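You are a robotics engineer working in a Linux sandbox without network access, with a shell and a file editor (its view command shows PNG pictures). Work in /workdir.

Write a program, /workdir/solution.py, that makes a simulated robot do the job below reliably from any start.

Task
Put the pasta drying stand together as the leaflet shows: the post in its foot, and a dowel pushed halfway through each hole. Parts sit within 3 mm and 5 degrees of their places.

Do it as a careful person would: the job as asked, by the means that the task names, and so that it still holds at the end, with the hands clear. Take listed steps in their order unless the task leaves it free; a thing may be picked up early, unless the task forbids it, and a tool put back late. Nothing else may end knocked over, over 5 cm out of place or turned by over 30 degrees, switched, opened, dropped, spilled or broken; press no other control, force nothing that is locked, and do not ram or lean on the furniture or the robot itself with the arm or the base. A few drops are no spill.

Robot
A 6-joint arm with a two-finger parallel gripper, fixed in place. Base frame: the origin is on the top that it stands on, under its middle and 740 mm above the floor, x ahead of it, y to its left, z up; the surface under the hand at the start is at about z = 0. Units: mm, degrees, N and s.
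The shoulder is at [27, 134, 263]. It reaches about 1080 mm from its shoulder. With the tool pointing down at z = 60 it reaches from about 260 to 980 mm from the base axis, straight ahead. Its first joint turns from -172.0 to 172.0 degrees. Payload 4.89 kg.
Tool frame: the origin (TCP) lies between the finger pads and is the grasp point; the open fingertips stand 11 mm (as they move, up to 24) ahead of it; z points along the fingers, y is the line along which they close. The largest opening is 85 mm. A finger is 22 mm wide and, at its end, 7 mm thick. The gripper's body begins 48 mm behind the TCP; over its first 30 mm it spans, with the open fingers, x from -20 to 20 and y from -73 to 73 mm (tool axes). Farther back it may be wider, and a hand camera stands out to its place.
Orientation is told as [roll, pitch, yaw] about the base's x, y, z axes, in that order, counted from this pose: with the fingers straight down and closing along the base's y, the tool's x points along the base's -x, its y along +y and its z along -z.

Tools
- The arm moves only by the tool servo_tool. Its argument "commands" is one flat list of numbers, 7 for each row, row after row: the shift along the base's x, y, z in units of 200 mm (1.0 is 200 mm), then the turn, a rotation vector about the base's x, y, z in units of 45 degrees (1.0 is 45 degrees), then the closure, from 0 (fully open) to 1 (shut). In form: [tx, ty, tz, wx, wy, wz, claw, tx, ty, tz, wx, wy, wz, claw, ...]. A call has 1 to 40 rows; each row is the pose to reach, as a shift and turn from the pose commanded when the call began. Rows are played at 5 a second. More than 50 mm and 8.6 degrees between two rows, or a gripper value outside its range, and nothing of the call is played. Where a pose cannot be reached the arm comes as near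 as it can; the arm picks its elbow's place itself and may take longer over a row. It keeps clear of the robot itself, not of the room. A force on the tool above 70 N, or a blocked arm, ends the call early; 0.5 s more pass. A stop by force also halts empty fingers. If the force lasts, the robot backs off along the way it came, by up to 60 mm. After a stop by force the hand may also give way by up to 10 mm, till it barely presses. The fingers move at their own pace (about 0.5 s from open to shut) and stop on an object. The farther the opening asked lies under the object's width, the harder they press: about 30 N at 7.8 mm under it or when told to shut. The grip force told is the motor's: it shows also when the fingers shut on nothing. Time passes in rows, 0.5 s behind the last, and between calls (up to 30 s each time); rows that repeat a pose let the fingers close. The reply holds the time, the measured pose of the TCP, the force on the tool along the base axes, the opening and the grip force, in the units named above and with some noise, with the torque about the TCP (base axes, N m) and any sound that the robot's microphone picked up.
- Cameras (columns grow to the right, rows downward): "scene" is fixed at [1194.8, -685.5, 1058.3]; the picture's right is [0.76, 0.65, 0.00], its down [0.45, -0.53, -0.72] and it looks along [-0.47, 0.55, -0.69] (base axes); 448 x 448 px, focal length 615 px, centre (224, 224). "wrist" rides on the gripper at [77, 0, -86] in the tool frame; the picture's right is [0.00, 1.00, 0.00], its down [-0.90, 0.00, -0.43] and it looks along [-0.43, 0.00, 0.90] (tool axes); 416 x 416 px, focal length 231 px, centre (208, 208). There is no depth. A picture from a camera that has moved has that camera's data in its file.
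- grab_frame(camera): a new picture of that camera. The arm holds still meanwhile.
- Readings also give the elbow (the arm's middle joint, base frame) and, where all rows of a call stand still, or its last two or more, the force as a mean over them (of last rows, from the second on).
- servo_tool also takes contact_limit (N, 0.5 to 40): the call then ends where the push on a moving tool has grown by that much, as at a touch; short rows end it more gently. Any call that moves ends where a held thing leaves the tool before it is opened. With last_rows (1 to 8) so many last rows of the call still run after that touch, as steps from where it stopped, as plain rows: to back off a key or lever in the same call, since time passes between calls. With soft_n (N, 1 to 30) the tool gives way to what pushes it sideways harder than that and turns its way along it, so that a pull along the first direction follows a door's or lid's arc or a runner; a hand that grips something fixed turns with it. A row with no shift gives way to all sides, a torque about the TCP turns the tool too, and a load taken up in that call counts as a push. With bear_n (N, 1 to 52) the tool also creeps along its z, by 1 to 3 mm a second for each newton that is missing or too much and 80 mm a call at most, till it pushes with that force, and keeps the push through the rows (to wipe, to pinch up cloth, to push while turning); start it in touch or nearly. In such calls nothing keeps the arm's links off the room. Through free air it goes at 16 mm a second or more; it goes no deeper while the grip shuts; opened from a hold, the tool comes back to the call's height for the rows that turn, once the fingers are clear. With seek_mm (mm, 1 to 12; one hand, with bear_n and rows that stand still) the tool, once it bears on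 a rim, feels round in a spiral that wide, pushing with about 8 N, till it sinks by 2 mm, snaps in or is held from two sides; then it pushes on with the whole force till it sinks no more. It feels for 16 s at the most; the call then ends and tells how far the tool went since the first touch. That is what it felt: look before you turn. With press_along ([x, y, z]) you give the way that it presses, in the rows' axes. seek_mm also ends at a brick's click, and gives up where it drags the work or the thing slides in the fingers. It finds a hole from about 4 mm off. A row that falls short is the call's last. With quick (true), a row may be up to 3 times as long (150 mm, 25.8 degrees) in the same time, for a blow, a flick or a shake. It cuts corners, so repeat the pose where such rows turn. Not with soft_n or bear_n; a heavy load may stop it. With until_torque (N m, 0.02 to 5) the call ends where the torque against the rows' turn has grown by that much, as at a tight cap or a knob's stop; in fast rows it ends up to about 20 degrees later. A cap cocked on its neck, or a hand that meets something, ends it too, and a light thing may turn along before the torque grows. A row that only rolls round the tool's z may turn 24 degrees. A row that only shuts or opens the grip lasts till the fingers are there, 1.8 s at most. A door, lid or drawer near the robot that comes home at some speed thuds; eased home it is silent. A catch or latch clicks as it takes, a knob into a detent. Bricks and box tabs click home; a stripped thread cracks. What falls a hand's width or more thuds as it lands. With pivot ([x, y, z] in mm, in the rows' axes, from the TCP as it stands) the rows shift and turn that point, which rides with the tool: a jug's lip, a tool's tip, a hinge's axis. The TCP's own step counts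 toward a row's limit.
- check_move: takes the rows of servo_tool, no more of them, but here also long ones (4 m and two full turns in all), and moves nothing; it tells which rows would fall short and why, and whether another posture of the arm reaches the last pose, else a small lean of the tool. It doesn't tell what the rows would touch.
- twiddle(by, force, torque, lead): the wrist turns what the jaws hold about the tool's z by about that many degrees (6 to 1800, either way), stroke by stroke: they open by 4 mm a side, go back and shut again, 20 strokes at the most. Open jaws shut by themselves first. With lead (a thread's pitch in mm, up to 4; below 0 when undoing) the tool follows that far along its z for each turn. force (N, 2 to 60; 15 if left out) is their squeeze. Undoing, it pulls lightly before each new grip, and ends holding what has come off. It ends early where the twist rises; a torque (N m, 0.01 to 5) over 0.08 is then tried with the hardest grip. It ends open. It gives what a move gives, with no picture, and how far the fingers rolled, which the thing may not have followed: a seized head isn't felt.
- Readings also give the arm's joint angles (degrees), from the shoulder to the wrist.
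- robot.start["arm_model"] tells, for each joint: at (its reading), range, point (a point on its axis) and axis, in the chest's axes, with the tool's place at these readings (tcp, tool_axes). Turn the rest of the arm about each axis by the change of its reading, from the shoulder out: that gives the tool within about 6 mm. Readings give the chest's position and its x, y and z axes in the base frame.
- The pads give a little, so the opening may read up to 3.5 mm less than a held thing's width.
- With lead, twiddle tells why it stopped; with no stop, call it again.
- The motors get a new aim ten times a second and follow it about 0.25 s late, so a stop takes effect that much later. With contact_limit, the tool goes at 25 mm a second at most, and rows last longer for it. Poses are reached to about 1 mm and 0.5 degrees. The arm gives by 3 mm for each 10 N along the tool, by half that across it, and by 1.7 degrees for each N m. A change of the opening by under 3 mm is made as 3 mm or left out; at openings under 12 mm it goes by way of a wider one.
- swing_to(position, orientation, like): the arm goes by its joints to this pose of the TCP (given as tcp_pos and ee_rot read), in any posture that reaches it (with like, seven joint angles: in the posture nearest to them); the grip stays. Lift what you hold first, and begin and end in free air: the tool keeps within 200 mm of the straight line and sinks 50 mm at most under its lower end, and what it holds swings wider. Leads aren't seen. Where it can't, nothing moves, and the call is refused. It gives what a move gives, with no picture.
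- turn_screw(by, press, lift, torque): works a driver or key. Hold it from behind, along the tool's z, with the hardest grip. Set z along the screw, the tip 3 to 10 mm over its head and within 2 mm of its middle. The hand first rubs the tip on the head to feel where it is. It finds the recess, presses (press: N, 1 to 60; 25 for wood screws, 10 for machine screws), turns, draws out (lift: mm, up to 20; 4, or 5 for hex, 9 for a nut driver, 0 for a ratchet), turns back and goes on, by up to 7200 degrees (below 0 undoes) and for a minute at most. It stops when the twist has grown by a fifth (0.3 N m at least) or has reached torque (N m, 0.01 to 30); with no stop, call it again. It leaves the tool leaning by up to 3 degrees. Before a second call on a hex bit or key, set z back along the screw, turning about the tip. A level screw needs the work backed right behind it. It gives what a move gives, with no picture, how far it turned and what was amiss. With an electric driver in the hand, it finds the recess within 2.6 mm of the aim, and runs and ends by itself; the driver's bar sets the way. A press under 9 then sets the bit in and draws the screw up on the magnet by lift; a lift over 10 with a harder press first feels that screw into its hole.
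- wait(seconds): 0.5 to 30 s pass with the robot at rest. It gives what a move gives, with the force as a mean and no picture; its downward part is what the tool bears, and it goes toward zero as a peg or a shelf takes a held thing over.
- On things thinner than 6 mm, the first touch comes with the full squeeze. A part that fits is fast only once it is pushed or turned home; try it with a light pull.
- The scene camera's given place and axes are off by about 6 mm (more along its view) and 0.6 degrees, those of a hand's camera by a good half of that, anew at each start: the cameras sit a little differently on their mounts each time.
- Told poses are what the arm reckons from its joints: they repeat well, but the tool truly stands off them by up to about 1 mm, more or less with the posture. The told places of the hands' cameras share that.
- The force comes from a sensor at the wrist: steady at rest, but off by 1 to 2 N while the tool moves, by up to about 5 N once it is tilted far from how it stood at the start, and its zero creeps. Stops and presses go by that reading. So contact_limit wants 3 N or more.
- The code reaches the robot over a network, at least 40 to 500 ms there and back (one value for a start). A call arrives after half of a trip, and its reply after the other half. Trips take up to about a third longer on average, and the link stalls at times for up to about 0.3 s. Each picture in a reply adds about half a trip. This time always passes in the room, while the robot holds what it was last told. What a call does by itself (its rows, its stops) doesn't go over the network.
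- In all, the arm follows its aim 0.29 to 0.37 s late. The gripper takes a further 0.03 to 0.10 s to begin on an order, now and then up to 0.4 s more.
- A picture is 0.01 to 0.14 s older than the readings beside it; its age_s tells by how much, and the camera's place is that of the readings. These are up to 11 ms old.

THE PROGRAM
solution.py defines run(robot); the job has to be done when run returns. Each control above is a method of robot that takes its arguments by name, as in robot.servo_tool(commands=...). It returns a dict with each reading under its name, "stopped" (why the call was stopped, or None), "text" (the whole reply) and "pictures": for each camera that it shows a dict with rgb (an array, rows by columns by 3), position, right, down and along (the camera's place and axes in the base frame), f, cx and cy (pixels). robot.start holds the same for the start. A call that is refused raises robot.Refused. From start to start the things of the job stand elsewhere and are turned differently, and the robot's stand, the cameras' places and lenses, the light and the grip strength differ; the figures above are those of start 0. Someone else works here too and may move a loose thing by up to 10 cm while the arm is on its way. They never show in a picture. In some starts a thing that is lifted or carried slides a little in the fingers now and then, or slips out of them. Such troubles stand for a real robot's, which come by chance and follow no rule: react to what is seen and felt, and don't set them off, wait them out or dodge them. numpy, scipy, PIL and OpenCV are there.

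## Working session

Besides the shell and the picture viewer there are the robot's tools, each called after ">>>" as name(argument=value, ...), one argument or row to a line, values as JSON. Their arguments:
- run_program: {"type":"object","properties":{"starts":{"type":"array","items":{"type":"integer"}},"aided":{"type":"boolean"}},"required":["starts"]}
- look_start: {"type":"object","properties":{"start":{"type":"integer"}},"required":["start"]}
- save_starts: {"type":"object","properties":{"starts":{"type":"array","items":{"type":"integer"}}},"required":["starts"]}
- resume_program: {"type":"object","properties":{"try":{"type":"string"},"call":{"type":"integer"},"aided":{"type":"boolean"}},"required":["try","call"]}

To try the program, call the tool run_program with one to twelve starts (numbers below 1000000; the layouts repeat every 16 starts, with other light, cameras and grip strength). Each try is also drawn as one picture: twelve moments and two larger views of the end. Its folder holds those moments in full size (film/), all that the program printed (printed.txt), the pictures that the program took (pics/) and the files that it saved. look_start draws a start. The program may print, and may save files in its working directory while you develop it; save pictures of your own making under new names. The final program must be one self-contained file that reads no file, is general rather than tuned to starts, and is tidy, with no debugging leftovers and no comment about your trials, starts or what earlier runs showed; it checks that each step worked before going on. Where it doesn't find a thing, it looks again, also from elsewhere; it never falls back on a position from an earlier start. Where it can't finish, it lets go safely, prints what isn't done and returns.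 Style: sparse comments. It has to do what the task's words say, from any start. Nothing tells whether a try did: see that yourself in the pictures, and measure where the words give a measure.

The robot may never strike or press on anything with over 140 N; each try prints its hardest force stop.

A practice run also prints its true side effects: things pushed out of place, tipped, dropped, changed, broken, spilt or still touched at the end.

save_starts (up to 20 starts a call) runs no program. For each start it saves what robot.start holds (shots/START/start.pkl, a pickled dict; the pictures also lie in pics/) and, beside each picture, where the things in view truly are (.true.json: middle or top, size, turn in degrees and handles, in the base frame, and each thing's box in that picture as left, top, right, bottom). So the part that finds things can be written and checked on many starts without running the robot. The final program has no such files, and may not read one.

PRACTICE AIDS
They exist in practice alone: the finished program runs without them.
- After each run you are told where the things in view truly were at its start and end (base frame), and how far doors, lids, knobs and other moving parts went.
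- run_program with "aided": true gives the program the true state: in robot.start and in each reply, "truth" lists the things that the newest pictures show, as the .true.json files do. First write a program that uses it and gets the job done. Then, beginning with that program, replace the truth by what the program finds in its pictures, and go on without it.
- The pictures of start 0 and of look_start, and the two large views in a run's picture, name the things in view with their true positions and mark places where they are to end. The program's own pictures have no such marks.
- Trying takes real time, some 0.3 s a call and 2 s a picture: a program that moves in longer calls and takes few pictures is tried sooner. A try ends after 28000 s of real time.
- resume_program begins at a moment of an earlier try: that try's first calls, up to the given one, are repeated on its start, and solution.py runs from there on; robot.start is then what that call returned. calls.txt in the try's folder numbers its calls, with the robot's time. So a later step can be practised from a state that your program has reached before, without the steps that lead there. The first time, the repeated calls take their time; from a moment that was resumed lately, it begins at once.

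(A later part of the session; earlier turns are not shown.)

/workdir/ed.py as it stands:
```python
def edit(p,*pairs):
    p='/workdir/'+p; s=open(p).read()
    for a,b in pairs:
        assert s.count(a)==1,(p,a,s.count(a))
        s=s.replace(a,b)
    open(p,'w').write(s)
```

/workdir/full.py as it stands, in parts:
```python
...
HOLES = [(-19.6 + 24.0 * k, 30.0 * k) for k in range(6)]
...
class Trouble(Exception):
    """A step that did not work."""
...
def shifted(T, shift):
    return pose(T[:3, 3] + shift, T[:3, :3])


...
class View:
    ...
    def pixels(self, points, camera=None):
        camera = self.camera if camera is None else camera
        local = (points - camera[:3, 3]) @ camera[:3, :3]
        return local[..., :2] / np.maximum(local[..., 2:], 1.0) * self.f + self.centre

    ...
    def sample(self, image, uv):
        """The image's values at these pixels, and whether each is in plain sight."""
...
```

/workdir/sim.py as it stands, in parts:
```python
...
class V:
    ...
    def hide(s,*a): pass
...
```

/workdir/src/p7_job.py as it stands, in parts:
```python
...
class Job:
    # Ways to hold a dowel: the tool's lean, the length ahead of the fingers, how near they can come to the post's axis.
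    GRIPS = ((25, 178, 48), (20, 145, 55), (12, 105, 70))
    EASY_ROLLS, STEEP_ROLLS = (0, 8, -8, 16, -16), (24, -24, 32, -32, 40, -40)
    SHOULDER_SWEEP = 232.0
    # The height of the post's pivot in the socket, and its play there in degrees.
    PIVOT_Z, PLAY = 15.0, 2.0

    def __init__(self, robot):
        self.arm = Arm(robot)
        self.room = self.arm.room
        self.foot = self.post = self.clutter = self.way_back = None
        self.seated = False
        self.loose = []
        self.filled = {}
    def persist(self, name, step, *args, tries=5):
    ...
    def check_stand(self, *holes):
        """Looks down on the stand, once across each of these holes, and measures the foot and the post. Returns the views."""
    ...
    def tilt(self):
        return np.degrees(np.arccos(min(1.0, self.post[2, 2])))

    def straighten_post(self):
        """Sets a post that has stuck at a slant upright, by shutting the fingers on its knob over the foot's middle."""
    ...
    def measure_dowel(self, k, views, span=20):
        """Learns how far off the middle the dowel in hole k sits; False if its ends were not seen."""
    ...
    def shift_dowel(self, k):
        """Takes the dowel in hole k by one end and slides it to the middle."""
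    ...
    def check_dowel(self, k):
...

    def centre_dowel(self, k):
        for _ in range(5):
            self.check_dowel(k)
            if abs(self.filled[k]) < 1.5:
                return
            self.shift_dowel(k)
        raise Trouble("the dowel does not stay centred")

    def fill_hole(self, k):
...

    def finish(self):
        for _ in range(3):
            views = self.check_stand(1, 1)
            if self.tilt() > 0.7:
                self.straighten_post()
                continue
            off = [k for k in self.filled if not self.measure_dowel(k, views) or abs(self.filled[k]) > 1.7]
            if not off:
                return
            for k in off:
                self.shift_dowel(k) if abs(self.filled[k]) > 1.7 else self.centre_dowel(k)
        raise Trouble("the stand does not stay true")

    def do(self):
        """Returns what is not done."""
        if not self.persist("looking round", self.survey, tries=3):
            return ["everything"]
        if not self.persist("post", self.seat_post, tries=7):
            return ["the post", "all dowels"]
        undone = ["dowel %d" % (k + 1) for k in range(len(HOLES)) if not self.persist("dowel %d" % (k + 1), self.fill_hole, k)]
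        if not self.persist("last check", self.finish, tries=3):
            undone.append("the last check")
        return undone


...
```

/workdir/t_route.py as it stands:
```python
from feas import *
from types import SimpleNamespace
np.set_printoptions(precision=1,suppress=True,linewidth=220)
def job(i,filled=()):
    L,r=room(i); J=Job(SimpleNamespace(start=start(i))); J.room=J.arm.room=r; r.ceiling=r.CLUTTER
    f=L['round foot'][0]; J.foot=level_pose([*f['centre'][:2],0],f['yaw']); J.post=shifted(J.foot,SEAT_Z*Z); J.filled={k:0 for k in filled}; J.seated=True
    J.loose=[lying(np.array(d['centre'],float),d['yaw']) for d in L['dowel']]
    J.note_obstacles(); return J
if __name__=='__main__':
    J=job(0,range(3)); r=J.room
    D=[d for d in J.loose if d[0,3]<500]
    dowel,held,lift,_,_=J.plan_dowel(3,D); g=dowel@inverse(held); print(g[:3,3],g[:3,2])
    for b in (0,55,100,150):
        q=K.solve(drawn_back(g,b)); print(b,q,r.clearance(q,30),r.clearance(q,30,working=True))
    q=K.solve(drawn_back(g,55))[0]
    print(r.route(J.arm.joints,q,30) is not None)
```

```bash
cd /workdir && sed -n 430,480p src/p7_job.py; cat dev.py summ.py sim.py build.sh; cat solution.py
```

```text
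    def check_stand(self, *holes):
        """Looks down on the stand, once across each of these holes, and measures the foot and the post. Returns the views."""
        arm, views = self.arm, []
        arm.set_opening(FULL_OPENING if arm.load is None else 0)
        for k in holes:
            hole = self.post @ hole_pose(k)
            yaws = azimuth(hole[:3, 0]) + np.add.outer([90, 270], [0, -15, 15, -30, 30]).ravel()
            if views:
                yaws = yaws[np.abs(wrap(yaws - azimuth(-arm.tool[:3, 0]))) > 80]
            middle = np.append(place(hole, 0.6 * self.filled.get(k, 0) * X)[:2], 180)
            views.append(arm.look_at(middle, (360, 420, 490), yaws, (5, -10, 20) if self.filled else (20, 5, -10), (0, -0.27)))
            moved = self.locate_foot(views[-1])
            self.post = level_pose(np.append(self.foot[:2, 3], SEAT_Z), azimuth(self.post[:3, 0]))
            if moved:
                self.post = spot_holes(views[-1:], self.post, self.filled)[1]
            self.note_obstacles()
        self.foot = fit_resting(DISC, views, self.foot, (3, 2))[0]
        post = level_pose(np.append(self.foot[:2, 3], SEAT_Z), azimuth(self.post[:3, 0]))
        pivot = level_pose(np.append(self.foot[:2, 3], self.PIVOT_Z), 0)
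        post, share = fit(SEATED_POST, views, post, pivot, (0.3, 0.3, 0.3, 0.5, 0.5, 1), (7, 4, 2))
        if self.filled:
            stand = Model(off_a_dowel, self.stand_shapes())
            post, share = fit(stand, views, post, pivot, (0.3, 0.3, 0.1, 0.05, 0.05, 1), (5, 3, 2))
        if share < 0.35:
            raise Trouble("the post is not seated in the foot")
        self.post = post
        self.note_obstacles()
        return views

    def stand_shapes(self):
        return SEATED_POST.solids + [place(seated_dowel(*entry), DOWEL_SHAPE) for entry in self.filled.items()]

    def tilt(self):
        return np.degrees(np.arccos(min(1.0, self.post[2, 2])))

    def straighten_post(self):
        """Sets a post that has stuck at a slant upright, by shutting the fingers on its knob over the foot's middle."""
        arm, options = self.arm, []
        for flip, lean in itertools.product((90, -90), (0, 15, -15, 30, -30)):
            R = hand_turn(azimuth(self.post[:3, 2]) + flip, lean)
            grasp = pose(np.append(self.foot[:2, 3], SEAT_Z + KNOB) - 16 * R[:, 2], R)
            way = [drawn_back(grasp, 45), grasp]
            options.append((self.room.work_cost(way, 60) + abs(lean) / 2 + arm.whim(), way))
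        self.grip_in_place(options, 60)
        self.release(60)

    # The dowels

    def hole_frame(self, k, side):
        hole = self.post @ hole_pose(k)
        return level_pose(hole[:3, 3], azimuth(hole[:3, 0]) + side)
import sys,time,pickle,functools,inspect; sys.path.insert(0,'/workdir')
import full as F
from full import *
import dbg
np.set_printoptions(precision=1,suppress=True,linewidth=220)
OUT=open('out.txt','w'); S=dict(n=0,depth=0,truth=None,t0=time.time(),log=[],fits=[])
def log(*a): print('  '*S['depth']+' '.join(str(x) for x in a),file=OUT,flush=True)
NAMES={id(getattr(F,n)):n for n in 'POST BARE_POST SEATED_POST DISC FOOT DOWEL HELD_DOWEL LEAFLET'.split()}
TN=dict(STAND='drilled post',POST='drilled post',BARE_POST='drilled post',SEATED_POST='drilled post',DISC='round foot',FOOT='round foot',DOWEL='dowel',HELD_DOWEL='dowel',LEAFLET='leaflet')
def hook(robot):
    for name in ('servo_tool','grab_frame','wait'):
        def w(f=getattr(robot,name),name=name,**k):
            r=f(**k); S['n']+=1
            if name=='grab_frame':
                S['truth']=r.get('truth'); r['pictures'][k['camera']]['n']=S['n']; r['pictures'][k['camera']]['truth']=r.get('truth')
            elif r['stopped'] or 'out of reach' in r['text'] or 'sound' in r['text'] or 'hear' in r['text']: log('#%d'%S['n'],'STOP',r['stopped'],[l for l in r['text'].split('\n') if l.split(':')[0] not in('time_s','ee_rot','ft_torque','grasp_force','elbow','chest position','chest axes',"joints allow a turn about the tool's z of")])
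            elif S.get('verbose') and name=='servo_tool': log('#%d'%S['n'],np.array(r['tcp_pos']),'F',np.array(r.get('mean force',r['ft_force'])),'w',r['grip_width'],'T',r['ft_torque'])
            return r
        setattr(robot,name,w)
    vi=View.__init__
    def init(self,picture,mount,tool=None,opening=None):
        vi(self,picture,mount,tool,opening); self.n=picture.get('n',0); self.truth=picture.get('truth'); S['log'].append((self.n,picture,mount,tool,opening))
    View.__init__=init
    f0=F.fit
    def fit(model,views,T,frame,spread,reaches=(5,3,2)):
        R,s=f0(model,views,T,frame,spread,reaches); n=NAMES.get(id(model),'STAND')
        st=[f.function for f in inspect.stack(0)[1:4]]
        S['fits'].append((n,[v.n for v in views],T,frame,spread,reaches,R,s,st))
        if not any(x.startswith('find_') for x in st): log('fit',n,[v.n for v in views],'share %.2f'%s,'moved',(inverse(frame)@R@inverse(T)@frame)[:3,3],turn_between(T,R)@frame[:3,:3],cmp(n,R,views[-1].truth))
        return R,s
    F.fit=fit
    def cmp(n,R,truth):
        c=[t for t in truth or [] if t['name']==TN[n]]
        if not c or R is None: return ''
        p=place(R,{'LEAFLET':(0,96,133),'DISC':(0,0,14),'FOOT':(0,0,14)}.get(n,(0,0,0)))
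        t=min(c,key=lambda t:np.linalg.norm(p-t['centre']))
        return 'ERR %s yaw %.1f/%.1f true %s tilt %.1f true %s'%(p-t['centre'],azimuth(R[:3,0]),azimuth(R[:3,2]),t['yaw'],np.degrees(np.arccos(np.clip(R[2,2],-1,1))),t['tilt'])
    for fn,n in (('find_post','POST'),('find_leaflet','LEAFLET'),('find_dowels','DOWEL')):
        def w(views,*a,f=getattr(F,fn),fn=fn,n=n):
            r=f(views,*a); vs=views if isinstance(views,list) else [views]
            tr=[t for v in vs for t in v.truth or []]
            log(fn,[v.n for v in vs],'none' if r is None else ' | '.join(str(x[:3,3])+cmp(n,x,tr)[:24] for x in (r if isinstance(r,list) else [r]))); return r
        setattr(F,fn,w)
    for name,f in list(vars(Job).items()):
        if inspect.isfunction(f) and name not in('__init__','note_obstacles','hole_frame','aim_pose','locate_foot','seat_for','tilt','pick_options','hardest_first','stand_shapes','post_grasps','plan_insertion','persist','do','look_down'):
            def w(self,*a,f=f,name=name,**k):
                log('>',name,[x for x in a if isinstance(x,(int,float,tuple))],'#%d'%S['n'],'%.0fs'%(time.time()-S['t0'])); S['depth']+=1
                v=S.get('verbose'); S['verbose']=v or name in('push','lower_post','take','make_room','grip_in_place')
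                try:
                    r=f(self,*a,**k)
                    if name=='plan_dowel' and r: log('=',(r[0]@r[1])[:3,3],r[3:],'draw',(r[2][1]-r[2][0])[:3,3])
                    if name=='plan_post': log('=',place(inverse(self.post),r[0][:3,3]),'z',r[0][:3,2]@self.post[:3,:3],r[0][:3,2],'aside',r[1] is not None)
                    if name in('measure_dowel','push','lower_post','calibrate'): log('=',r if name in('push','lower_post') else {k:round(float(x),1) for k,x in self.filled.items()})
                    return r
                except Trouble as e: log('!!',e); raise
                finally: S['depth']-=1; S['verbose']=v
            setattr(Job,name,w)
class Abort(Exception): pass
def run(robot,budget=6):
    hook(robot)
    lg=Job.let_go; S['lg']=0
    def let_go(self):
        S['lg']+=1
        if S['lg']>budget: raise Abort()
        lg(self)
    Job.let_go=let_go
    try: F.run(robot)
    except Abort: print('ABORTED')
    except Exception:
        import traceback; traceback.print_exc(file=OUT); print('CRASH',traceback.format_exc()[-300:])
    finally:
        pickle.dump(dict(log=S['log'],fits=S['fits']),open('log.pkl','wb')); print('real time %.0f s, cpu %.0f s'%(time.time()-S['t0'],time.process_time()))
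import sys,pickle,glob,numpy as np
for run in sorted(sum([glob.glob('/workdir/runs/%s*'%a) for a in sys.argv[1:]],[])):
    try: d=pickle.load(open(run+'/log.pkl','rb'))
    except Exception: print(run,'no log'); continue
    first={}; last={}; foot=None; s=''; dw={}
    for n,p,m,t,o in d['log']:
        tr=p.get('truth') or []
        for x in tr:
            if x['name'] not in('dowel','dowel rest'): first.setdefault(x['name'],x); last[x['name']]=x
        f=[x for x in tr if x['name']=='round foot']
        if f: foot=np.array(f[0]['centre'][:2],float)
        for x in tr:
            if x['name']=='dowel' and x['centre'][2]>100 and foot is not None and np.linalg.norm(x['centre'][:2]-foot)<125: dw[int(round((x['centre'][2]-128)/24))]=np.linalg.norm(x['centre'][:2]-foot)
    mv={k:round(float(np.linalg.norm(np.subtract(first[k]['centre'],last[k]['centre'])))) for k in first if k!='drilled post'}
    L=open(run+'/out.txt').read().split('\n')
    print(run[14:],'moved',{k:v for k,v in mv.items() if v>2},'dowels',' '.join('%.1f'%dw[k] for k in sorted(dw)),'post',last.get('drilled post',{}).get('tilt'),
      {k:sum('> '+k in l for l in L) for k in('lower_post','wriggle','aim','shift_dowel','straighten','let_go')})
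import sys,time,itertools
from feas import *
from t_route import job
import full as F
from scipy.spatial.transform import Rotation
np.set_printoptions(precision=0,suppress=True,linewidth=220)
class V:
    def __init__(s,a): s.tool=a.tool
    def hide(s,*a): pass
    def without(s,*a): return s
    def set_mount(s,*a): pass
def play(self,poses,learn=.5,**o):
    poses=list(poses); q=self.kin.solve(poses); S['rows']+=len(poses)
    if np.isnan(q).any(): print('   NAN in play',[f.function for f in __import__('inspect').stack(0)[1:4]]); q=q[~np.isnan(q).any(1)]
    if len(q)==0: return False
    T=poses[-1]; self.goal=T
    self.reply=dict(self.reply,**{'tcp_pos':T[:3,3],'ee_rot':Rotation.from_matrix(T[:3,:3]@DOWN).as_euler('xyz',degrees=True),'joint angles':np.insert(q[-1],2,0),'grip_width':max(self.opening,9.6),'stopped':None,'ft_force':[0,0,0]})
    return True
S=dict(rows=0)
Arm.play=play; Arm.look=lambda s:V(s)
F.fit=lambda m,v,T,*a,**k:(T,1.0); F.shows_hole=lambda *a:True; F.find_ends=lambda *a:(0,1.0)
for i in map(int,sys.argv[1:]):
    J=job(i); t=time.time(); S['rows']=0; J.arm.room.random=np.random.default_rng(int(time.time()))
    if i in(10,14):
        r=np.linalg.norm((place(J.room.leaflet,LEAFLET_TOP)-K.base)[:,:2],axis=1).min(); J.room.leaflet=shifted(J.room.leaflet,{10:16,14:68}[i]*J.room.leaflet[:3,1])
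    ALL=list(J.loose); F.find_dowels=lambda v,m,h:[T for T in ALL if np.linalg.norm(T[:3,3]-m)<150 and not any(np.linalg.norm((T-U)[:3,3])<5 for U in used)]
    F.spot_dowels=lambda *a:[T for T in ALL if not any(np.linalg.norm((T-U)[:3,3])<5 for U in used)]
    used=[]; out=[]; td=Job.take_dowel
    def take(k):
        r=td(J,k); S['last']=r; return r
    J.take_dowel=take
    for k in range(len(ALL)):
        ok=J.persist('d%d'%k,J.fill_hole,k,tries=3)
        if ok: used.append(S['last'][0]); out.append('%s/%d'%(S['last'][2],S['last'][3]))
        else: out.append('FAIL')
        if ok and k==2:
            for off in (4,-4):
                J.filled[k]=off; J.persist('c%d'%k,J.centre_dowel,k,tries=2)
    print("  dowels done %.0fs"%(time.time()-t),flush=True)
    for k in list(J.filled):
        for off in (3,-3):
            J.filled[k]=off; J.persist('c%d'%k,J.centre_dowel,k,tries=2)
    P=J.post
    for a in (0,90,180,270): J.post=turned(P,2*heading(a),J.foot[:3,3]); J.persist('straighten',J.straighten_post,tries=2)
    J.post=P; J.persist('finish',J.finish,tries=2)
    print('L',i,*out,'rows',S['rows'],'%.0fs'%(time.time()-t),flush=True)
#!/bin/sh
cd /workdir; cat src/p*.py > full.py
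import sys; sys.path.insert(0,'/workdir')
from dev import run
```

```bash
cd /workdir && cat > /tmp/e.py <<'EOF'
from ed import edit
edit('src/p7_job.py',
('''    def centre_dowel(self, k):
        for _ in range(5):
            self.check_dowel(k)
            if abs(self.filled[k]) < 1.5:
                return
            self.shift_dowel(k)
''','''    def centre_dowel(self, k):
        """Returns how often the dowel had to be shifted."""
        for shifts in range(5):
            self.check_dowel(k)
            if abs(self.filled[k]) < self.CENTRED:
                return shifts
            self.shift_dowel(k)
'''),
('''    def finish(self):
        for _ in range(3):
            views = self.check_stand(1, 1)
            if self.tilt() > 0.7:
                self.straighten_post()
                continue
            off = [k for k in self.filled if not self.measure_dowel(k, views) or abs(self.filled[k]) > 1.7]
            if not off:
                return
            for k in off:
                self.shift_dowel(k) if abs(self.filled[k]) > 1.7 else self.centre_dowel(k)
        raise Trouble("the stand does not stay true")
''','''    def finish(self):
        """Corrects the post and the dowels until a look at all of them finds nothing amiss."""
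        for _ in range(5):
            views = self.check_stand(1, 1)
            if self.tilt() > 0.7:
                self.straighten_post()
                continue
            doubtful = [k for k in self.filled if not self.measure_dowel(k, views) or abs(self.filled[k]) > self.CENTRED]
            if sum(self.centre_dowel(k) for k in doubtful) == 0:
                return
        raise Trouble("the stand does not stay true")
'''),
('''        undone = ["dowel %d" % (k + 1) for k in range(len(HOLES)) if not self.persist("dowel %d" % (k + 1), self.fill_hole, k)]
        if not self.persist("last check", self.finish, tries=3):
            undone.append("the last check")
        return undone
''','''        empty = range(len(HOLES))
        for _ in range(2):
            for k in empty:
                self.persist("dowel %d" % (k + 1), self.fill_hole, k)
            true = self.persist("last check", self.finish, tries=3)
            empty = [k for k in range(len(HOLES)) if k not in self.filled]
            if not empty:
                break
        return ["dowel %d" % (k + 1) for k in empty] + ([] if true else ["the last check"])
'''),
('''    SHOULDER_SWEEP = 232.0
''','''    SHOULDER_SWEEP = 232.0
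    CENTRED = 1.5
'''))
EOF
PYTHONPATH=. python /tmp/e.py && ./build.sh && (time python sim.py 0 2 7 > /tmp/s1.txt 2>&1 & python sim.py 8 10 14 > /tmp/s2.txt 2>&1; wait; cat /tmp/s1.txt /tmp/s2.txt)
```

```text
Traceback (most recent call last):
  File "/workdir/sim.py", line 33, in <module>
    ok=J.persist('d%d'%k,J.fill_hole,k,tries=3)
  File "/workdir/full.py", line 1009, in persist
    step(*args)
    ~~~~^^^^^^^
  File "/workdir/full.py", line 1666, in fill_hole
    self.insert_dowel(k)
    ~~~~~~~~~~~~~~~~~^^^
  File "/workdir/full.py", line 1594, in insert_dowel
    hole, held = self.aim(k, held, side, roll)
                 ~~~~~~~~^^^^^^^^^^^^^^^^^^^^^
  File "/workdir/full.py", line 1566, in aim
    dowel = self.look_at_held_dowel(view, held)
  File "/workdir/full.py", line 1552, in look_at_held_dowel
    both_ends = view.sample(view.log, view.pixels(place(T, -(DOWEL_HALF + 4) * Z)))[1]
                ^^^^^^^^^^^
AttributeError: 'V' object has no attribute 'sample'
Traceback (most recent call last):
  File "/workdir/sim.py", line 33, in <module>
    ok=J.persist('d%d'%k,J.fill_hole,k,tries=3)
  File "/workdir/full.py", line 1009, in persist
    step(*args)
    ~~~~^^^^^^^
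  File "/workdir/full.py", line 1666, in fill_hole
    self.insert_dowel(k)
    ~~~~~~~~~~~~~~~~~^^^
  File "/workdir/full.py", line 1594, in insert_dowel
    hole, held = self.aim(k, held, side, roll)
                 ~~~~~~~~^^^^^^^^^^^^^^^^^^^^^
  File "/workdir/full.py", line 1566, in aim
    dowel = self.look_at_held_dowel(view, held)
  File "/workdir/full.py", line 1552, in look_at_held_dowel
    both_ends = view.sample(view.log, view.pixels(place(T, -(DOWEL_HALF + 4) * Z)))[1]
                ^^^^^^^^^^^
AttributeError: 'V' object has no attribute 'sample'
real	0m1.675s
user	0m1.485s
sys	0m0.098s
```

```bash
cd /workdir && python - <<'EOF'
from ed import edit
edit('sim.py',("    def hide(s,*a): pass\n","    def hide(s,*a): pass\n    log=None\n    def sample(s,*a): return 0,False\n    def pixels(s,*a): return 0\n"))
EOF
(time python sim.py 0 2 7 > /tmp/s1.txt 2>&1 & python sim.py 8 10 14 > /tmp/s2.txt 2>&1; wait; cat /tmp/s1.txt /tmp/s2.txt); cat t_mr.py
```

```text
  dowels done 16s
L 0 (180, -12)/130 (180, 24)/130 (180, 0)/90 (180, 0)/90 (180, 0)/130 (180, 0)/130 rows 2841 26s
  dowels done 13s
L 2 (180, 0)/35 (0, 0)/90 (0, 0)/35 (0, 0)/90 (0, 0)/35 (0, 0)/130 rows 2757 20s
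  dowels done 17s
L 7 (0, 0)/90 (180, 0)/35 (0, 0)/35 (180, 0)/130 (0, 0)/130 (180, 0)/130 rows 2969 27s
  dowels done 12s
L 8 (180, 0)/35 (180, 0)/130 (180, 0)/35 (180, 0)/35 (180, 0)/130 (180, 0)/130 rows 2881 19s
  dowels done 15s
L 10 (180, 0)/130 (180, 0)/130 (180, -12)/130 (180, 0)/130 (0, 0)/130 (0, 0)/130 rows 2687 24s
  dowels done 34s
L 14 (0, 0)/90 (180, 0)/90 (0, 0)/90 (0, 0)/130 (0, 0)/130 (0, -24)/130 rows 2886 46s
from t_route import *
for i,d in ((10,(0,0)),(14,(0,0))):
    J=job(i); room=J.room; arm=J.arm; J.post=None; J.note_obstacles(); print(room.leaflet[:3,3],azimuth(room.leaflet[:3,0]),K.base)
    radii = np.linalg.norm((place(room.leaflet, LEAFLET_TOP) - arm.kin.base)[:, :2], axis=1)
    back = room.leaflet[:3, 1]
    for along in (150,100,50,0):
      for lean,yaw in ((15,0),(25,0),(15,-30),(15,30)):
        s=''
        for roll in (-45,-30,-15,0,15,30,45):
            R = hand_turn(azimuth(back)+yaw, lean, roll)
            point = place(room.leaflet, (along * (-1, 1)[np.argmin(radii)], 65, 110))
            touch = pose(point - fingertip(0) * R[:, 2], R)
            way = [shifted(touch, 40 * Z - 40 * back), shifted(touch, -35 * back)]
            q=K.solve(way); g=room.gaps(q,0,working=True).min(0); s+=' %5d/%2d(%4.0f)'%(g.min(),g.argmin(),np.nan_to_num(q[0,0]))
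        print(along,lean,'%3d'%yaw,s)
real	1m13.859s
user	1m12.818s
sys	0m0.282s
```

>>> run_program(
  starts=[114,103,106,110],
  aided=true,
)

```text
start 114: the program ran to its end; ended at 668 s after 299 calls; force stops 0; side effects: pasta dowel0 is still touched; picture: runs/029_start114/film.png
truly, at the start (base frame, mm): round foot middle [112.0, -574.0, 14.0], turned 78.0 degrees; drilled post middle [-103.0, -414.0, 17.0], turned 5.0 degrees; dowel middle [263.0, -832.0, 21.0], turned 102.0 degrees; dowel middle [216.0, -841.0, 21.0], turned 102.0 degrees; dowel middle [173.0, -850.0, 21.0], turned 102.0 degrees; dowel middle [230.0, -307.0, 21.0], turned 102.0 degrees; dowel middle [184.0, -317.0, 21.0], turned 102.0 degrees; dowel middle [140.0, -326.0, 21.0], turned 102.0 degrees; post block middle [-5.0, -360.0, 13.0], turned 90.0 degrees; dowel rest middle [184.0, -317.0, 11.0], turned 102.0 degrees
truly, at the end (base frame, mm): round foot middle [105.0, -575.0, 14.0], turned 78.0 degrees; drilled post middle [105.0, -575.0, 148.0], turned 168.0 degrees; dowel middle [146.0, -388.0, 210.0], turned 78.0 degrees; dowel middle [105.0, -575.0, 128.0], turned 168.0 degrees; dowel middle [171.0, -852.0, 21.0], turned 102.0 degrees; dowel middle [230.0, -307.0, 21.0], turned 102.0 degrees; dowel middle [106.0, -574.0, 152.0], turned -162.0 degrees; dowel middle [106.0, -575.0, 176.0], turned 48.0 degrees; dowel rest middle [184.0, -317.0, 11.0], turned 102.0 degrees; post block middle [-5.0, -360.0, 13.0], turned 90.0 degrees
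dowel 1: the dowel is not where it was
dowel 2: the dowel is not where it was
dowel 3: the dowel is not where it was
dowel 3: the dowel has shifted in the fingers
dowel 3: the dowel has shifted in the fingers
dowel 3: the dowel has shifted in the fingers
dowel 4: the dowel has shifted in the fingers
ABORTED
real time 696 s, cpu 48 s

start 103: the program ran to its end; ended at 414 s after 168 calls; force stops 0; side effects: pasta dowel1 is still touched; picture: runs/029_start103/film.png
truly, at the start (base frame, mm): round foot middle [555.0, 16.0, 14.0], turned -73.0 degrees; drilled post middle [448.0, -201.0, 17.0], turned 46.0 degrees; dowel middle [809.0, 246.0, 21.0], turned -163.0 degrees; dowel middle [823.0, 201.0, 21.0], turned -163.0 degrees; dowel middle [836.0, 158.0, 21.0], turned -163.0 degrees; dowel middle [354.0, 277.0, 21.0], turned 165.0 degrees; dowel middle [342.0, 232.0, 21.0], turned 165.0 degrees; dowel middle [330.0, 189.0, 21.0], turned 165.0 degrees; dowel rest middle [342.0, 232.0, 11.0], turned 165.0 degrees
truly, at the end (base frame, mm): round foot middle [552.0, 25.0, 14.0], turned -69.0 degrees; drilled post middle [552.0, 25.0, 148.0], turned -69.0 degrees; dowel middle [538.0, 57.0, 127.0], turned -67.0 degrees; dowel middle [455.0, 189.0, 162.0], turned -59.0 degrees; dowel middle [836.0, 158.0, 21.0], turned -163.0 degrees; dowel middle [354.0, 277.0, 21.0], turned 165.0 degrees; dowel middle [342.0, 232.0, 21.0], turned 165.0 degrees; dowel middle [330.0, 189.0, 21.0], turned 165.0 degrees; dowel rest middle [342.0, 232.0, 11.0], turned 165.0 degrees; post block middle [360.0, -5.0, 13.0], turned 180.0 degrees; dowel rest middle [822.0, 201.0, 11.0], turned -163.0 degrees
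dowel 1: the fingers met something
dowel 1: the fingers closed on nothing
dowel 1: the fingers closed on nothing
dowel 1: the fingers closed on nothing
dowel 1: the fingers closed on nothing
dowel 2: the dowel has shifted in the fingers
ABORTED
real time 398 s, cpu 28 s

start 106: the program ran to its end; ended at 821 s after 391 calls; force stops 0; side effects: none; picture: runs/029_start106/film.png
truly, at the start (base frame, mm): round foot middle [537.0, -108.0, 14.0], turned -83.0 degrees; drilled post middle [686.0, -30.0, 17.0], turned 165.0 degrees; dowel middle [312.0, -385.0, 21.0], turned -10.0 degrees; dowel middle [320.0, -339.0, 21.0], turned -10.0 degrees; dowel middle [328.0, -295.0, 21.0], turned -10.0 degrees; dowel middle [854.0, -313.0, 21.0], turned -9.0 degrees; dowel middle [861.0, -266.0, 21.0], turned -9.0 degrees; dowel middle [869.0, -222.0, 21.0], turned -9.0 degrees; orzo jar middle [930.0, 195.0, 63.0], turned 10.0 degrees; post block middle [740.0, -95.0, 13.0], turned 0.0 degrees; leaflet middle [372.0, 115.0, 133.0], turned -3.0 degrees
truly, at the end (base frame, mm): round foot middle [539.0, -143.0, 14.0], turned -82.0 degrees; drilled post middle [539.0, -142.0, 148.0], turned -172.0 degrees; dowel middle [539.0, -143.0, 200.0], turned -83.0 degrees; dowel middle [539.0, -143.0, 224.0], turned 128.0 degrees; dowel middle [540.0, -143.0, 248.0], turned -22.0 degrees; dowel middle [539.0, -143.0, 176.0], turned 68.0 degrees; dowel middle [539.0, -142.0, 152.0], turned 38.0 degrees; dowel middle [539.0, -142.0, 128.0], turned -172.0 degrees
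looking round: the leaflet is in the way of the arm
dowel 6: the foot was not found
The stand is assembled.
real time 959 s, cpu 95 s

start 110: the program ran to its end; ended at 967 s after 447 calls; force stops 0; side effects: none; picture: runs/029_start110/film.png
truly, at the start (base frame, mm): round foot middle [533.0, -296.0, 14.0], turned -22.0 degrees; drilled post middle [780.0, -345.0, 17.0], turned 71.0 degrees; dowel middle [271.0, -396.0, 21.0], turned 3.0 degrees; dowel middle [269.0, -349.0, 21.0], turned 3.0 degrees; dowel middle [267.0, -304.0, 21.0], turned 3.0 degrees; dowel middle [827.0, -277.0, 21.0], turned 2.0 degrees; dowel middle [825.0, -230.0, 21.0], turned 2.0 degrees; dowel middle [824.0, -185.0, 21.0], turned 2.0 degrees; leaflet middle [418.0, 11.0, 133.0], turned -6.0 degrees; post block middle [740.0, -95.0, 13.0], turned 0.0 degrees; orzo jar middle [930.0, 195.0, 63.0], turned 10.0 degrees
truly, at the end (base frame, mm): round foot middle [533.0, -296.0, 14.0], turned -22.0 degrees; drilled post middle [533.0, -296.0, 148.0], turned -22.0 degrees; dowel middle [533.0, -296.0, 248.0], turned 128.0 degrees; dowel middle [533.0, -296.0, 224.0], turned -82.0 degrees; dowel middle [532.0, -297.0, 200.0], turned 68.0 degrees; dowel middle [533.0, -296.0, 176.0], turned -142.0 degrees; dowel middle [532.0, -296.0, 152.0], turned -172.0 degrees; dowel middle [533.0, -296.0, 128.0], turned 158.0 degrees
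post: the fingers met something
dowel 6: the foot was not found
dowel 6: the foot was not found
dowel 6: the foot was not found
dowel 6: the foot was not found
dowel 6: the foot was not found
ABORTED
real time 1010 s, cpu 55 s
```

```bash
cd /workdir && python summ.py 029; cat ov.py; grep -n -B8 '!!' runs/029_start114/out.txt | cut -c1-230 | grep -v '#[0-9]* \[' | head -90
```

```text
029_start103 moved {'round foot': 9} dowels 34.9 post 0 {'lower_post': 1, 'wriggle': 1, 'aim': 2, 'shift_dowel': 5, 'straighten': 0, 'let_go': 6}
029_start106 moved {'round foot': 35, 'leaflet': 21} dowels 1.0 1.0 0.0 0.0 0.0 1.0 post 0 {'lower_post': 1, 'wriggle': 1, 'aim': 6, 'shift_dowel': 5, 'straighten': 0, 'let_go': 3}
029_start110 moved {'leaflet': 42} dowels 0.0 1.0 0.0 1.4 0.0 0.0 post 0 {'lower_post': 1, 'wriggle': 0, 'aim': 6, 'shift_dowel': 10, 'straighten': 0, 'let_go': 6}
029_start114 moved {'round foot': 7} dowels 0.0 1.4 1.0 post 0 {'lower_post': 1, 'wriggle': 0, 'aim': 9, 'shift_dowel': 3, 'straighten': 0, 'let_go': 6}
import sys
from dbg import *
import full as F
def load(run):
    d=pickle.load(open(run+'/log.pkl','rb'))
    V={}
    for n,p,m,t,o in d['log']:
        V[n]=(p,m,t,o)
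    return d,V
def view(V,n,mount=None):
    p,m,t,o=V[n]; v=View(p,m if mount is None else mount,t,o); v.truth=p.get('truth'); return v
if __name__=='__main__':
    d,V=load(sys.argv[1]); ims=[]
    for a in sys.argv[2:]:
        n=int(a); v=view(V,n)
        items={}
        for f in d['fits']:
            if n in f[1] and f[0]!='STAND' and not any(x.startswith('find_') for x in f[8]): items[f[0]]=(getattr(F,f[0]),f[6])
        ims.append(draw(v,list(items.values())))
    save(ims,min(2,len(ims)))
71-    > take_dowel [0] #55 118s
72-      > locate_dowel [0] #55 118s
73-        > plan_dowel [0] #56 120s
74-          = [ 267.3 -834.3   21. ] ((0, 0), 35) draw [0. 0. 2.]
75-        find_dowels [58] [ 172.8 -851.4   21. ]ERR [-0.2 -1.4  0. ] yaw | [ 263.4 -832.4   21. ]ERR [ 0.4 -0.4  0. ] yaw | [ 216.8 -842.3   21. ]ERR [ 0.8 -1.3 -0. ] yaw
76-        > plan_dowel [0] #58 123s
77-          = [ 263.4 -832.4   21. ] ((0, 0), 35) draw [0. 0. 2.]
78-      fit HELD_DOWEL [62] share 0.20 moved [ 0.  -1.1  0.1] [-0.  -0.  -0.1] ERR [-0.6 -0.6  0.1] yaw -168.3/-78.3 true 102.0 tilt 90.0 true 8
79:      !! the dowel is not where it was
80:    !! the dowel is not where it was
81:  !! the dowel is not where it was
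--
155-    > take_dowel [1] #109 226s
156-      > locate_dowel [1] #109 226s
157-        > plan_dowel [1] #110 227s
158-          = [ 263.7 -831.9   21. ] ((0, 0), 35) draw [0. 0. 2.]
159-        find_dowels [112] [ 171.4 -851.9   21. ]ERR [ 0.4 -0.9  0. ] yaw | [ 262.  -831.8   21. ]ERR [1.  0.2 0. ] yaw -8
160-        > plan_dowel [1] #112 230s
161-          = [ 262.  -831.8   21. ] ((0, 0), 35) draw [0. 0. 2.]
162-      fit HELD_DOWEL [116] share 0.20 moved [0.  0.6 0.1] [-0. -0. -0.] ERR [1.6 0.4 0.1] yaw 11.9/-78.1 true 102.0 tilt 90.0 true 9
163:      !! the dowel is not where it was
164:    !! the dowel is not where it was
165:  !! the dowel is not where it was
--
260-    > take_dowel [2] #180 378s
261-      > locate_dowel [2] #180 378s
262-        > plan_dowel [2] #181 380s
263-          = [ 262.  -831.8   21. ] ((0, 0), 35) draw [0. 0. 2.]
264-        find_dowels [183] [ 170.9 -851.5   21. ]ERR [-0.1 -0.5  0. ] yaw | [ 262.  -832.7   21. ]ERR [ 1.  -0.7  0. ] yaw
265-        > plan_dowel [2] #183 385s
266-          = [ 262.  -832.7   21. ] ((0, 0), 35) draw [0. 0. 2.]
267-      fit HELD_DOWEL [187] share 0.20 moved [ 0.  -1.1  0.1] [-0. -0.  0.] ERR [-0.1 -0.9  0.1] yaw -168.1/-78.1 true 102.0 tilt 90.0 true 9
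268:      !! the dowel is not where it was
269:    !! the dowel is not where it was
270:  !! the dowel is not where it was
--
288-    > aim [2, 0, 0] #199 417s
289-      > look_at_held_dowel [] #201 424s
290-        fit HELD_DOWEL [201] share 0.20 moved [-0.   0.1  0. ] [-0.   0.1 -0. ] ERR [ 0.4 -0.6 -0.5] yaw 48.0/-132.0 true 48.0 tilt 92.0 true 26
291-        fit HELD_DOWEL [201] share 0.20 moved [-0.   0.1  0. ] [-0.1  3.1 -0. ] ERR [ 0.4 -0.6 -0.5] yaw 48.0/-131.9 true 48.0 tilt 92.0 true 26
292-        fit HELD_DOWEL [201] share 0.20 moved [-0.   0.1  0. ] [-0.  -2.8 -0. ] ERR [ 0.4 -0.6 -0.5] yaw 48.0/-132.0 true 48.0 tilt 92.1 true 26
293-        fit HELD_DOWEL [201] share 0.20 moved [-0.   0.1  0. ] [-0.   5.9 -0. ] ERR [ 0.4 -0.6 -0.6] yaw 47.9/-132.0 true 48.0 tilt 91.8 true 26
294-        fit HELD_DOWEL [201] share 0.20 moved [-0.   0.1  0. ] [-0.  -5.8 -0. ] ERR [ 0.4 -0.6 -0.5] yaw 48.1/-132.0 true 48.0 tilt 92.1 true 26
295-        fit HELD_DOWEL [201] share 0.20 moved [-0.   0.1  0. ] [-0.   9.7 -0. ] ERR [ 0.4 -0.6 -0.7] yaw 47.8/-132.0 true 48.0 tilt 91.6 true 26
296:        !! the dowel has shifted in the fingers
297:      !! the dowel has shifted in the fingers
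298:    !! the dowel has shifted in the fingers
299:  !! the dowel has shifted in the fingers
--
317-    > aim [2, 0, 0] #215 464s
318-      > look_at_held_dowel [] #217 472s
319-        fit HELD_DOWEL [217] share 0.20 moved [-0.   0.2  0. ] [-0.1  0.9 -0. ] ERR [-0.5 -0.5 -0.8] yaw 46.1/-131.6 true 48.0 tilt 92.6 true 32
320-        fit HELD_DOWEL [217] share 0.20 moved [-0.   0.2  0. ] [-0.   3.7 -0. ] ERR [-0.5 -0.5 -0.8] yaw 46.0/-131.6 true 48.0 tilt 92.4 true 32
321-        fit HELD_DOWEL [217] share 0.20 moved [-0.   0.2  0. ] [-0.1 -2.  -0. ] ERR [-0.5 -0.5 -0.7] yaw 46.3/-131.6 true 48.0 tilt 92.7 true 32
322-        fit HELD_DOWEL [217] share 0.20 moved [-0.   0.2  0. ] [-0.1  6.7 -0. ] ERR [-0.5 -0.5 -0.8] yaw 45.9/-131.6 true 48.0 tilt 92.4 true 32
323-        fit HELD_DOWEL [217] share 0.20 moved [-0.   0.2  0. ] [-0.1 -4.9  0. ] ERR [-0.5 -0.5 -0.7] yaw 46.4/-131.6 true 48.0 tilt 92.8 true 32
324-        fit HELD_DOWEL [217] share 0.20 moved [-0.   0.2  0. ] [-0.  10.6 -0. ] ERR [-0.5 -0.5 -0.9] yaw 45.7/-131.6 true 48.0 tilt 92.3 true 32
325:        !! the dowel has shifted in the fingers
326:      !! the dowel has shifted in the fingers
327:    !! the dowel has shifted in the fingers
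328:  !! the dowel has shifted in the fingers
--
346-    > aim [2, 0, 0] #232 517s
347-      > look_at_held_dowel [] #234 524s
348-        fit HELD_DOWEL [234] share 0.20 moved [-0.   0.1  0. ] [-0.   0.3 -0. ] ERR [ 0.7 -0.1  0.2] yaw 48.2/-131.8 true -132.0 tilt 92.7 true 9
349-        fit HELD_DOWEL [234] share 0.53 moved [-0.   0.1  0. ] [-0.   3.2 -0. ] ERR [ 0.7 -0.1  0.3] yaw 48.2/-131.8 true -132.0 tilt 92.6 true 9
350-        fit HELD_DOWEL [234] share 0.20 moved [-0.   0.1  0. ] [-0.  -2.6 -0. ] ERR [ 0.7 -0.1  0.2] yaw 48.2/-131.8 true -132.0 tilt 92.8 true 9
351-        fit HELD_DOWEL [234] share 0.20 moved [-0.   0.1  0. ] [-0.   6.1 -0. ] ERR [ 0.7 -0.1  0.3] yaw 48.2/-131.8 true -132.0 tilt 92.5 true 9
352-        fit HELD_DOWEL [234] share 0.20 moved [-0.   0.1  0. ] [-0.  -5.6 -0. ] ERR [ 0.7 -0.1  0.2] yaw 48.3/-131.8 true -132.0 tilt 92.8 true 9
353-        fit HELD_DOWEL [234] share 0.20 moved [-0.   0.7 -0. ] [-1.1 -7.6 -0. ] ERR [ 1.7 -0.3  4.9] yaw -130.8/-130.7 true -132.0 tilt 74.8 true 9
354:        !! the dowel has shifted in the fingers
355:      !! the dowel has shifted in the fingers
356:    !! the dowel has shifted in the fingers
357:  !! the dowel has shifted in the fingers
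--
451-    > aim [3, 0, 0] #297 689s
452-      > look_at_held_dowel [] #299 696s
453-        fit HELD_DOWEL [299] share 0.20 moved [-0.   0.1  0. ] [-0.   0.2 -0. ] ERR [ 0.1 -1.3 -1.4] yaw 78.0/-102.0 true 78.0 tilt 92.0 true 31
454-        fit HELD_DOWEL [299] share 0.20 moved [-0.   0.1  0. ] [-0.  3. -0.] ERR [ 0.1 -1.3 -1.5] yaw 78.0/-102.0 true 78.0 tilt 91.8 true 31
455-        fit HELD_DOWEL [299] share 0.20 moved [-0.   0.1  0. ] [-0.  -2.8 -0. ] ERR [ 0.1 -1.3 -1.4] yaw 78.0/-102.0 true 78.0 tilt 92.0 true 31
456-        fit HELD_DOWEL [299] share 0.20 moved [-0.   0.1  0. ] [-0.   5.9 -0. ] ERR [ 0.1 -1.3 -1.5] yaw 77.9/-102.0 true 78.0 tilt 91.7 true 31
457-        fit HELD_DOWEL [299] share 0.20 moved [-0.   0.1  0. ] [-0.  -5.7 -0. ] ERR [ 0.1 -1.3 -1.4] yaw 78.1/-102.0 true 78.0 tilt 92.1 true 31
458-        fit HELD_DOWEL [299] share 0.20 moved [-0.   0.1  0. ] [-0.   9.7 -0. ] ERR [ 0.2 -1.3 -1.6] yaw 77.9/-102.0 true 78.0 tilt 91.5 true 31
459:        !! the dowel has shifted in the fingers
460:      !! the dowel has shifted in the fingers
461:    !! the dowel has shifted in the fingers
462:  !! the dowel has shifted in the fingers
```

```bash
cd /workdir && python ov.py runs/029_start114 62 201 234 299; grep -n -B12 '!!' runs/029_start103/out.txt | cut -c1-200 | head -70
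```

```text
107-        fit DISC [112] share 0.91 moved [-1.1  9.  -0. ] [-0. -0.  0.] ERR [ 0.6  1.2 -0.3] yaw 18.4/64.1 true -70.0 tilt 0.0 true 0
108-        fit DISC [112] share 0.91 moved [-0.  0. -0.] [-0. -0.  0.] ERR [ 0.6  1.2 -0.3] yaw 18.4/64.2 true -70.0 tilt 0.0 true 0
109-        fit SEATED_POST [112] share 0.92 moved [-0.  -0.2  0. ] [ 0.3 -0.1 -0. ] ERR [ 0.2  0.4 -0.5] yaw 92.4/-114.3 true -70.0 tilt 0.3 true 0
110-        fit STAND [112] share 0.47 moved [-0.1 -0.1  0. ] [ 0.  -0.   1.5] ERR [ 0.1  0.2 -0.5] yaw 93.9/-116.4 true -70.0 tilt 0.3 true 0
111-      > measure_dowel [0] #112 278s
112-        fit DOWEL [112] share 0.18 moved [-0. -0. -0.] [-0.  -0.   0.3] ERR [ 15.4 -77.5  -0.8] yaw 89.3/94.2 true -70.0 tilt 88.2 true 9
113-        = {0: -48.2}
114-    > shift_dowel [0] #112 278s
115-      > grip_in_place [24.0] #112 278s
116-        #113 [556.9  47.9 448.4] F [ 0.5 -0.1 -0.5] w 24.5 T [-0.03, 0.07, -0.01]
117-        #114 [546.4 106.3 191.2] F [0.4 0.5 0. ] w 24.5 T [-0.06, 0.06, 0.01]
118-        #115 STOP stopped in row 11: the force on the tool changed by as much as was asked; the commanded pose now lies on the row's line, as far along as the tool got ['tcp_pos: [548.2, 93.4, 150
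119:        !! the fingers met something
120:      !! the fingers met something
121:    !! the fingers met something
122:  !! the fingers met something
--
131-        fit SEATED_POST [120] share 0.90 moved [-0.2 -0.   0. ] [ 0.1 -0.3  0. ] ERR [-0.2 -0.1 -0.5] yaw 93.9/-159.4 true -69.0 tilt 0.3 true 0
132-        fit STAND [120] share 0.41 moved [-0.1 -0.   0. ] [-0.  -0.  -0.6] ERR [-0.3 -0.2 -0.5] yaw 93.4/-161.3 true -69.0 tilt 0.3 true 0
133-      > measure_dowel [0] #120 296s
134-        fit DOWEL [120] share 0.18 moved [ 0. -0. -0.] [ 0.   0.  -0.1] ERR [ 16.5 -80.3  -0.7] yaw 83.2/93.3 true -67.0 tilt 88.4 true 9
135-        = {0: -68.2}
136-    > shift_dowel [0] #120 296s
137-      > grip_in_place [24.0] #120 297s
138-        #121 [565.2  -4.  448.5] F [ 0.2  0.1 -0.4] w 23.5 T [0.0, 0.08, -0.01]
139-        #122 [ 588.2 -103.   291. ] F [ 0.2 -0.9  0.3] w 23.5 T [0.11, 0.03, 0.0]
140-        #123 [ 562.8 -160.3  187.6] F [ 0.5 -0.5  0.2] w 23.5 T [0.05, 0.09, 0.01]
141-        #124 [ 562.2 -155.3  138.3] F [ 0.1 -0.6 -0. ] w 23.5 T [0.08, -0.02, 0.0]
142-        #125 [ 562.2 -155.3  138.3] F [ 0.1 -0.7  0. ] w 0.0 T [0.06, -0.01, -0.01]
143:      !! the fingers closed on nothing
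144:    !! the fingers closed on nothing
145:  !! the fingers closed on nothing
--
153-        fit DISC [130] share 0.88 moved [-0.  0. -0.] [0. 0. 0.] ERR [-1.4 -1.1 -0.3] yaw 18.4/63.3 true -69.0 tilt 0.0 true 0
154-        fit SEATED_POST [130] share 0.85 moved [-0.1  0.2 -0. ] [-0.4  0.2 -0. ] ERR [-0.9 -0.  -0.5] yaw 93.3/59.8 true -69.0 tilt 0.5 true 0
155-        fit STAND [130] share 0.46 moved [ 0.1 -0.   0. ] [-0.  0. -1.] ERR [-0.7 -0.1 -0.5] yaw 92.3/57.8 true -69.0 tilt 0.5 true 0
156-      > measure_dowel [0] #130 317s
157-        fit DOWEL [130] share 0.19 moved [-0. -0.  0.] [-0.   0.   0.1] ERR [  16.1 -100.4   -0.7] yaw 105.9/92.4 true -67.0 tilt 88.9 true 9
158-        = {0: -85.2}
159-    > shift_dowel [0] #130 317s
160-      > grip_in_place [24.0] #130 317s
161-        #131 [543.7 -18.9 447.7] F [ 0.6 -0.1 -0.2] w 23.5 T [0.02, 0.05, 0.01]
162-        #132 [ 559.3 -177.5  187.7] F [ 0.1 -0.5  0.2] w 23.5 T [0.06, 0.01, 0.0]
163-        #133 [ 559.8 -172.2  137.4] F [ 0.1 -0.7 -0. ] w 23.5 T [0.09, 0.0, 0.0]
164-        #134 [ 559.7 -172.3  137.4] F [ 0.  -0.8  0. ] w 0.0 T [0.1, -0.01, 0.0]
165:      !! the fingers closed on nothing
166:    !! the fingers closed on nothing
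167:  !! the fingers closed on nothing
--
175-        fit DISC [139] share 0.86 moved [-0.2  0.4 -0. ] [0. 0. 0.] ERR [-1.7 -0.9 -0.3] yaw 18.4/62.8 true -69.0 tilt 0.0 true 0
176-        fit SEATED_POST [139] share 0.91 moved [-0.1  0.1 -0. ] [-0.3  0.3  0.1] ERR [-1.2  0.  -0.5] yaw 92.5/51.3 true -69.0 tilt 0.4 true 0
177-        fit STAND [139] share 0.49 moved [ 0.1 -0.   0. ] [-0.   0.  -1.6] ERR [-1.  -0.  -0.5] yaw 90.9/49.1 true -69.0 tilt 0.4 true 0
178-      > measure_dowel [0] #139 332s
179-        fit DOWEL [139] share 0.21 moved [-0.  0. -0.] [ 0.  -0.  -0.3] ERR [  13.8 -117.4   -1.2] yaw 104.8/90.6 true -67.0 tilt 88.8 true 9
180-        = {0: -100.0}
181-    > shift_dowel [0] #139 332s
182-      > grip_in_place [24.0] #139 332s
183-        #140 [542.  -29.6 447.9] F [ 0.3 -0.4 -0.2] w 23.5 T [0.03, 0.05, 0.0]
184-        #141 [ 553.9 -167.5  187.5] F [ 0.2 -0.4 -0.2] w 23.5 T [0.04, 0.03, 0.01]
185-        #142 [ 554.1 -161.9  138.4] F [ 0.5 -0.6  0.1] w 23.5 T [0.06, 0.06, 0.01]
186-        #143 [ 554.1 -161.9  138.4] F [ 0.5 -0.6  0.2] w 0.0 T [0.06, 0.06, 0.0]
187:      !! the fingers closed on nothing
188:    !! the fingers closed on nothing
189:  !! the fingers closed on nothing
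--
197-        fit DISC [148] share 0.87 moved [ 0.8  1.  -0. ] [0. 0. 0.] ERR [-1.3  0.3 -0.3] yaw 18.4/62.3 true -69.0 tilt 0.0 true 0
198-        fit SEATED_POST [148] share 0.92 moved [ 0.1 -0.  -0. ] [-0.1  0.2 -0.1] ERR [-0.6  0.4 -0.5] yaw 90.8/13.7 true -69.0 tilt 0.2 true 0
199-        fit STAND [148] share 0.40 moved [ 0.1 -0.   0. ] [-0.   0.  -0.2] ERR [-0.5  0.4 -0.5] yaw 90.6/14.0 true -69.0 tilt 0.3 true 0
200-      > measure_dowel [0] #148 349s
201-        fit DOWEL [148] share 0.15 moved [-0.  0. -0.] [ 0.   0.  -0.2] ERR [  14.1 -131.5   -1.9] yaw 100.0/90.4 true -67.0 tilt 88.6 true 9
```

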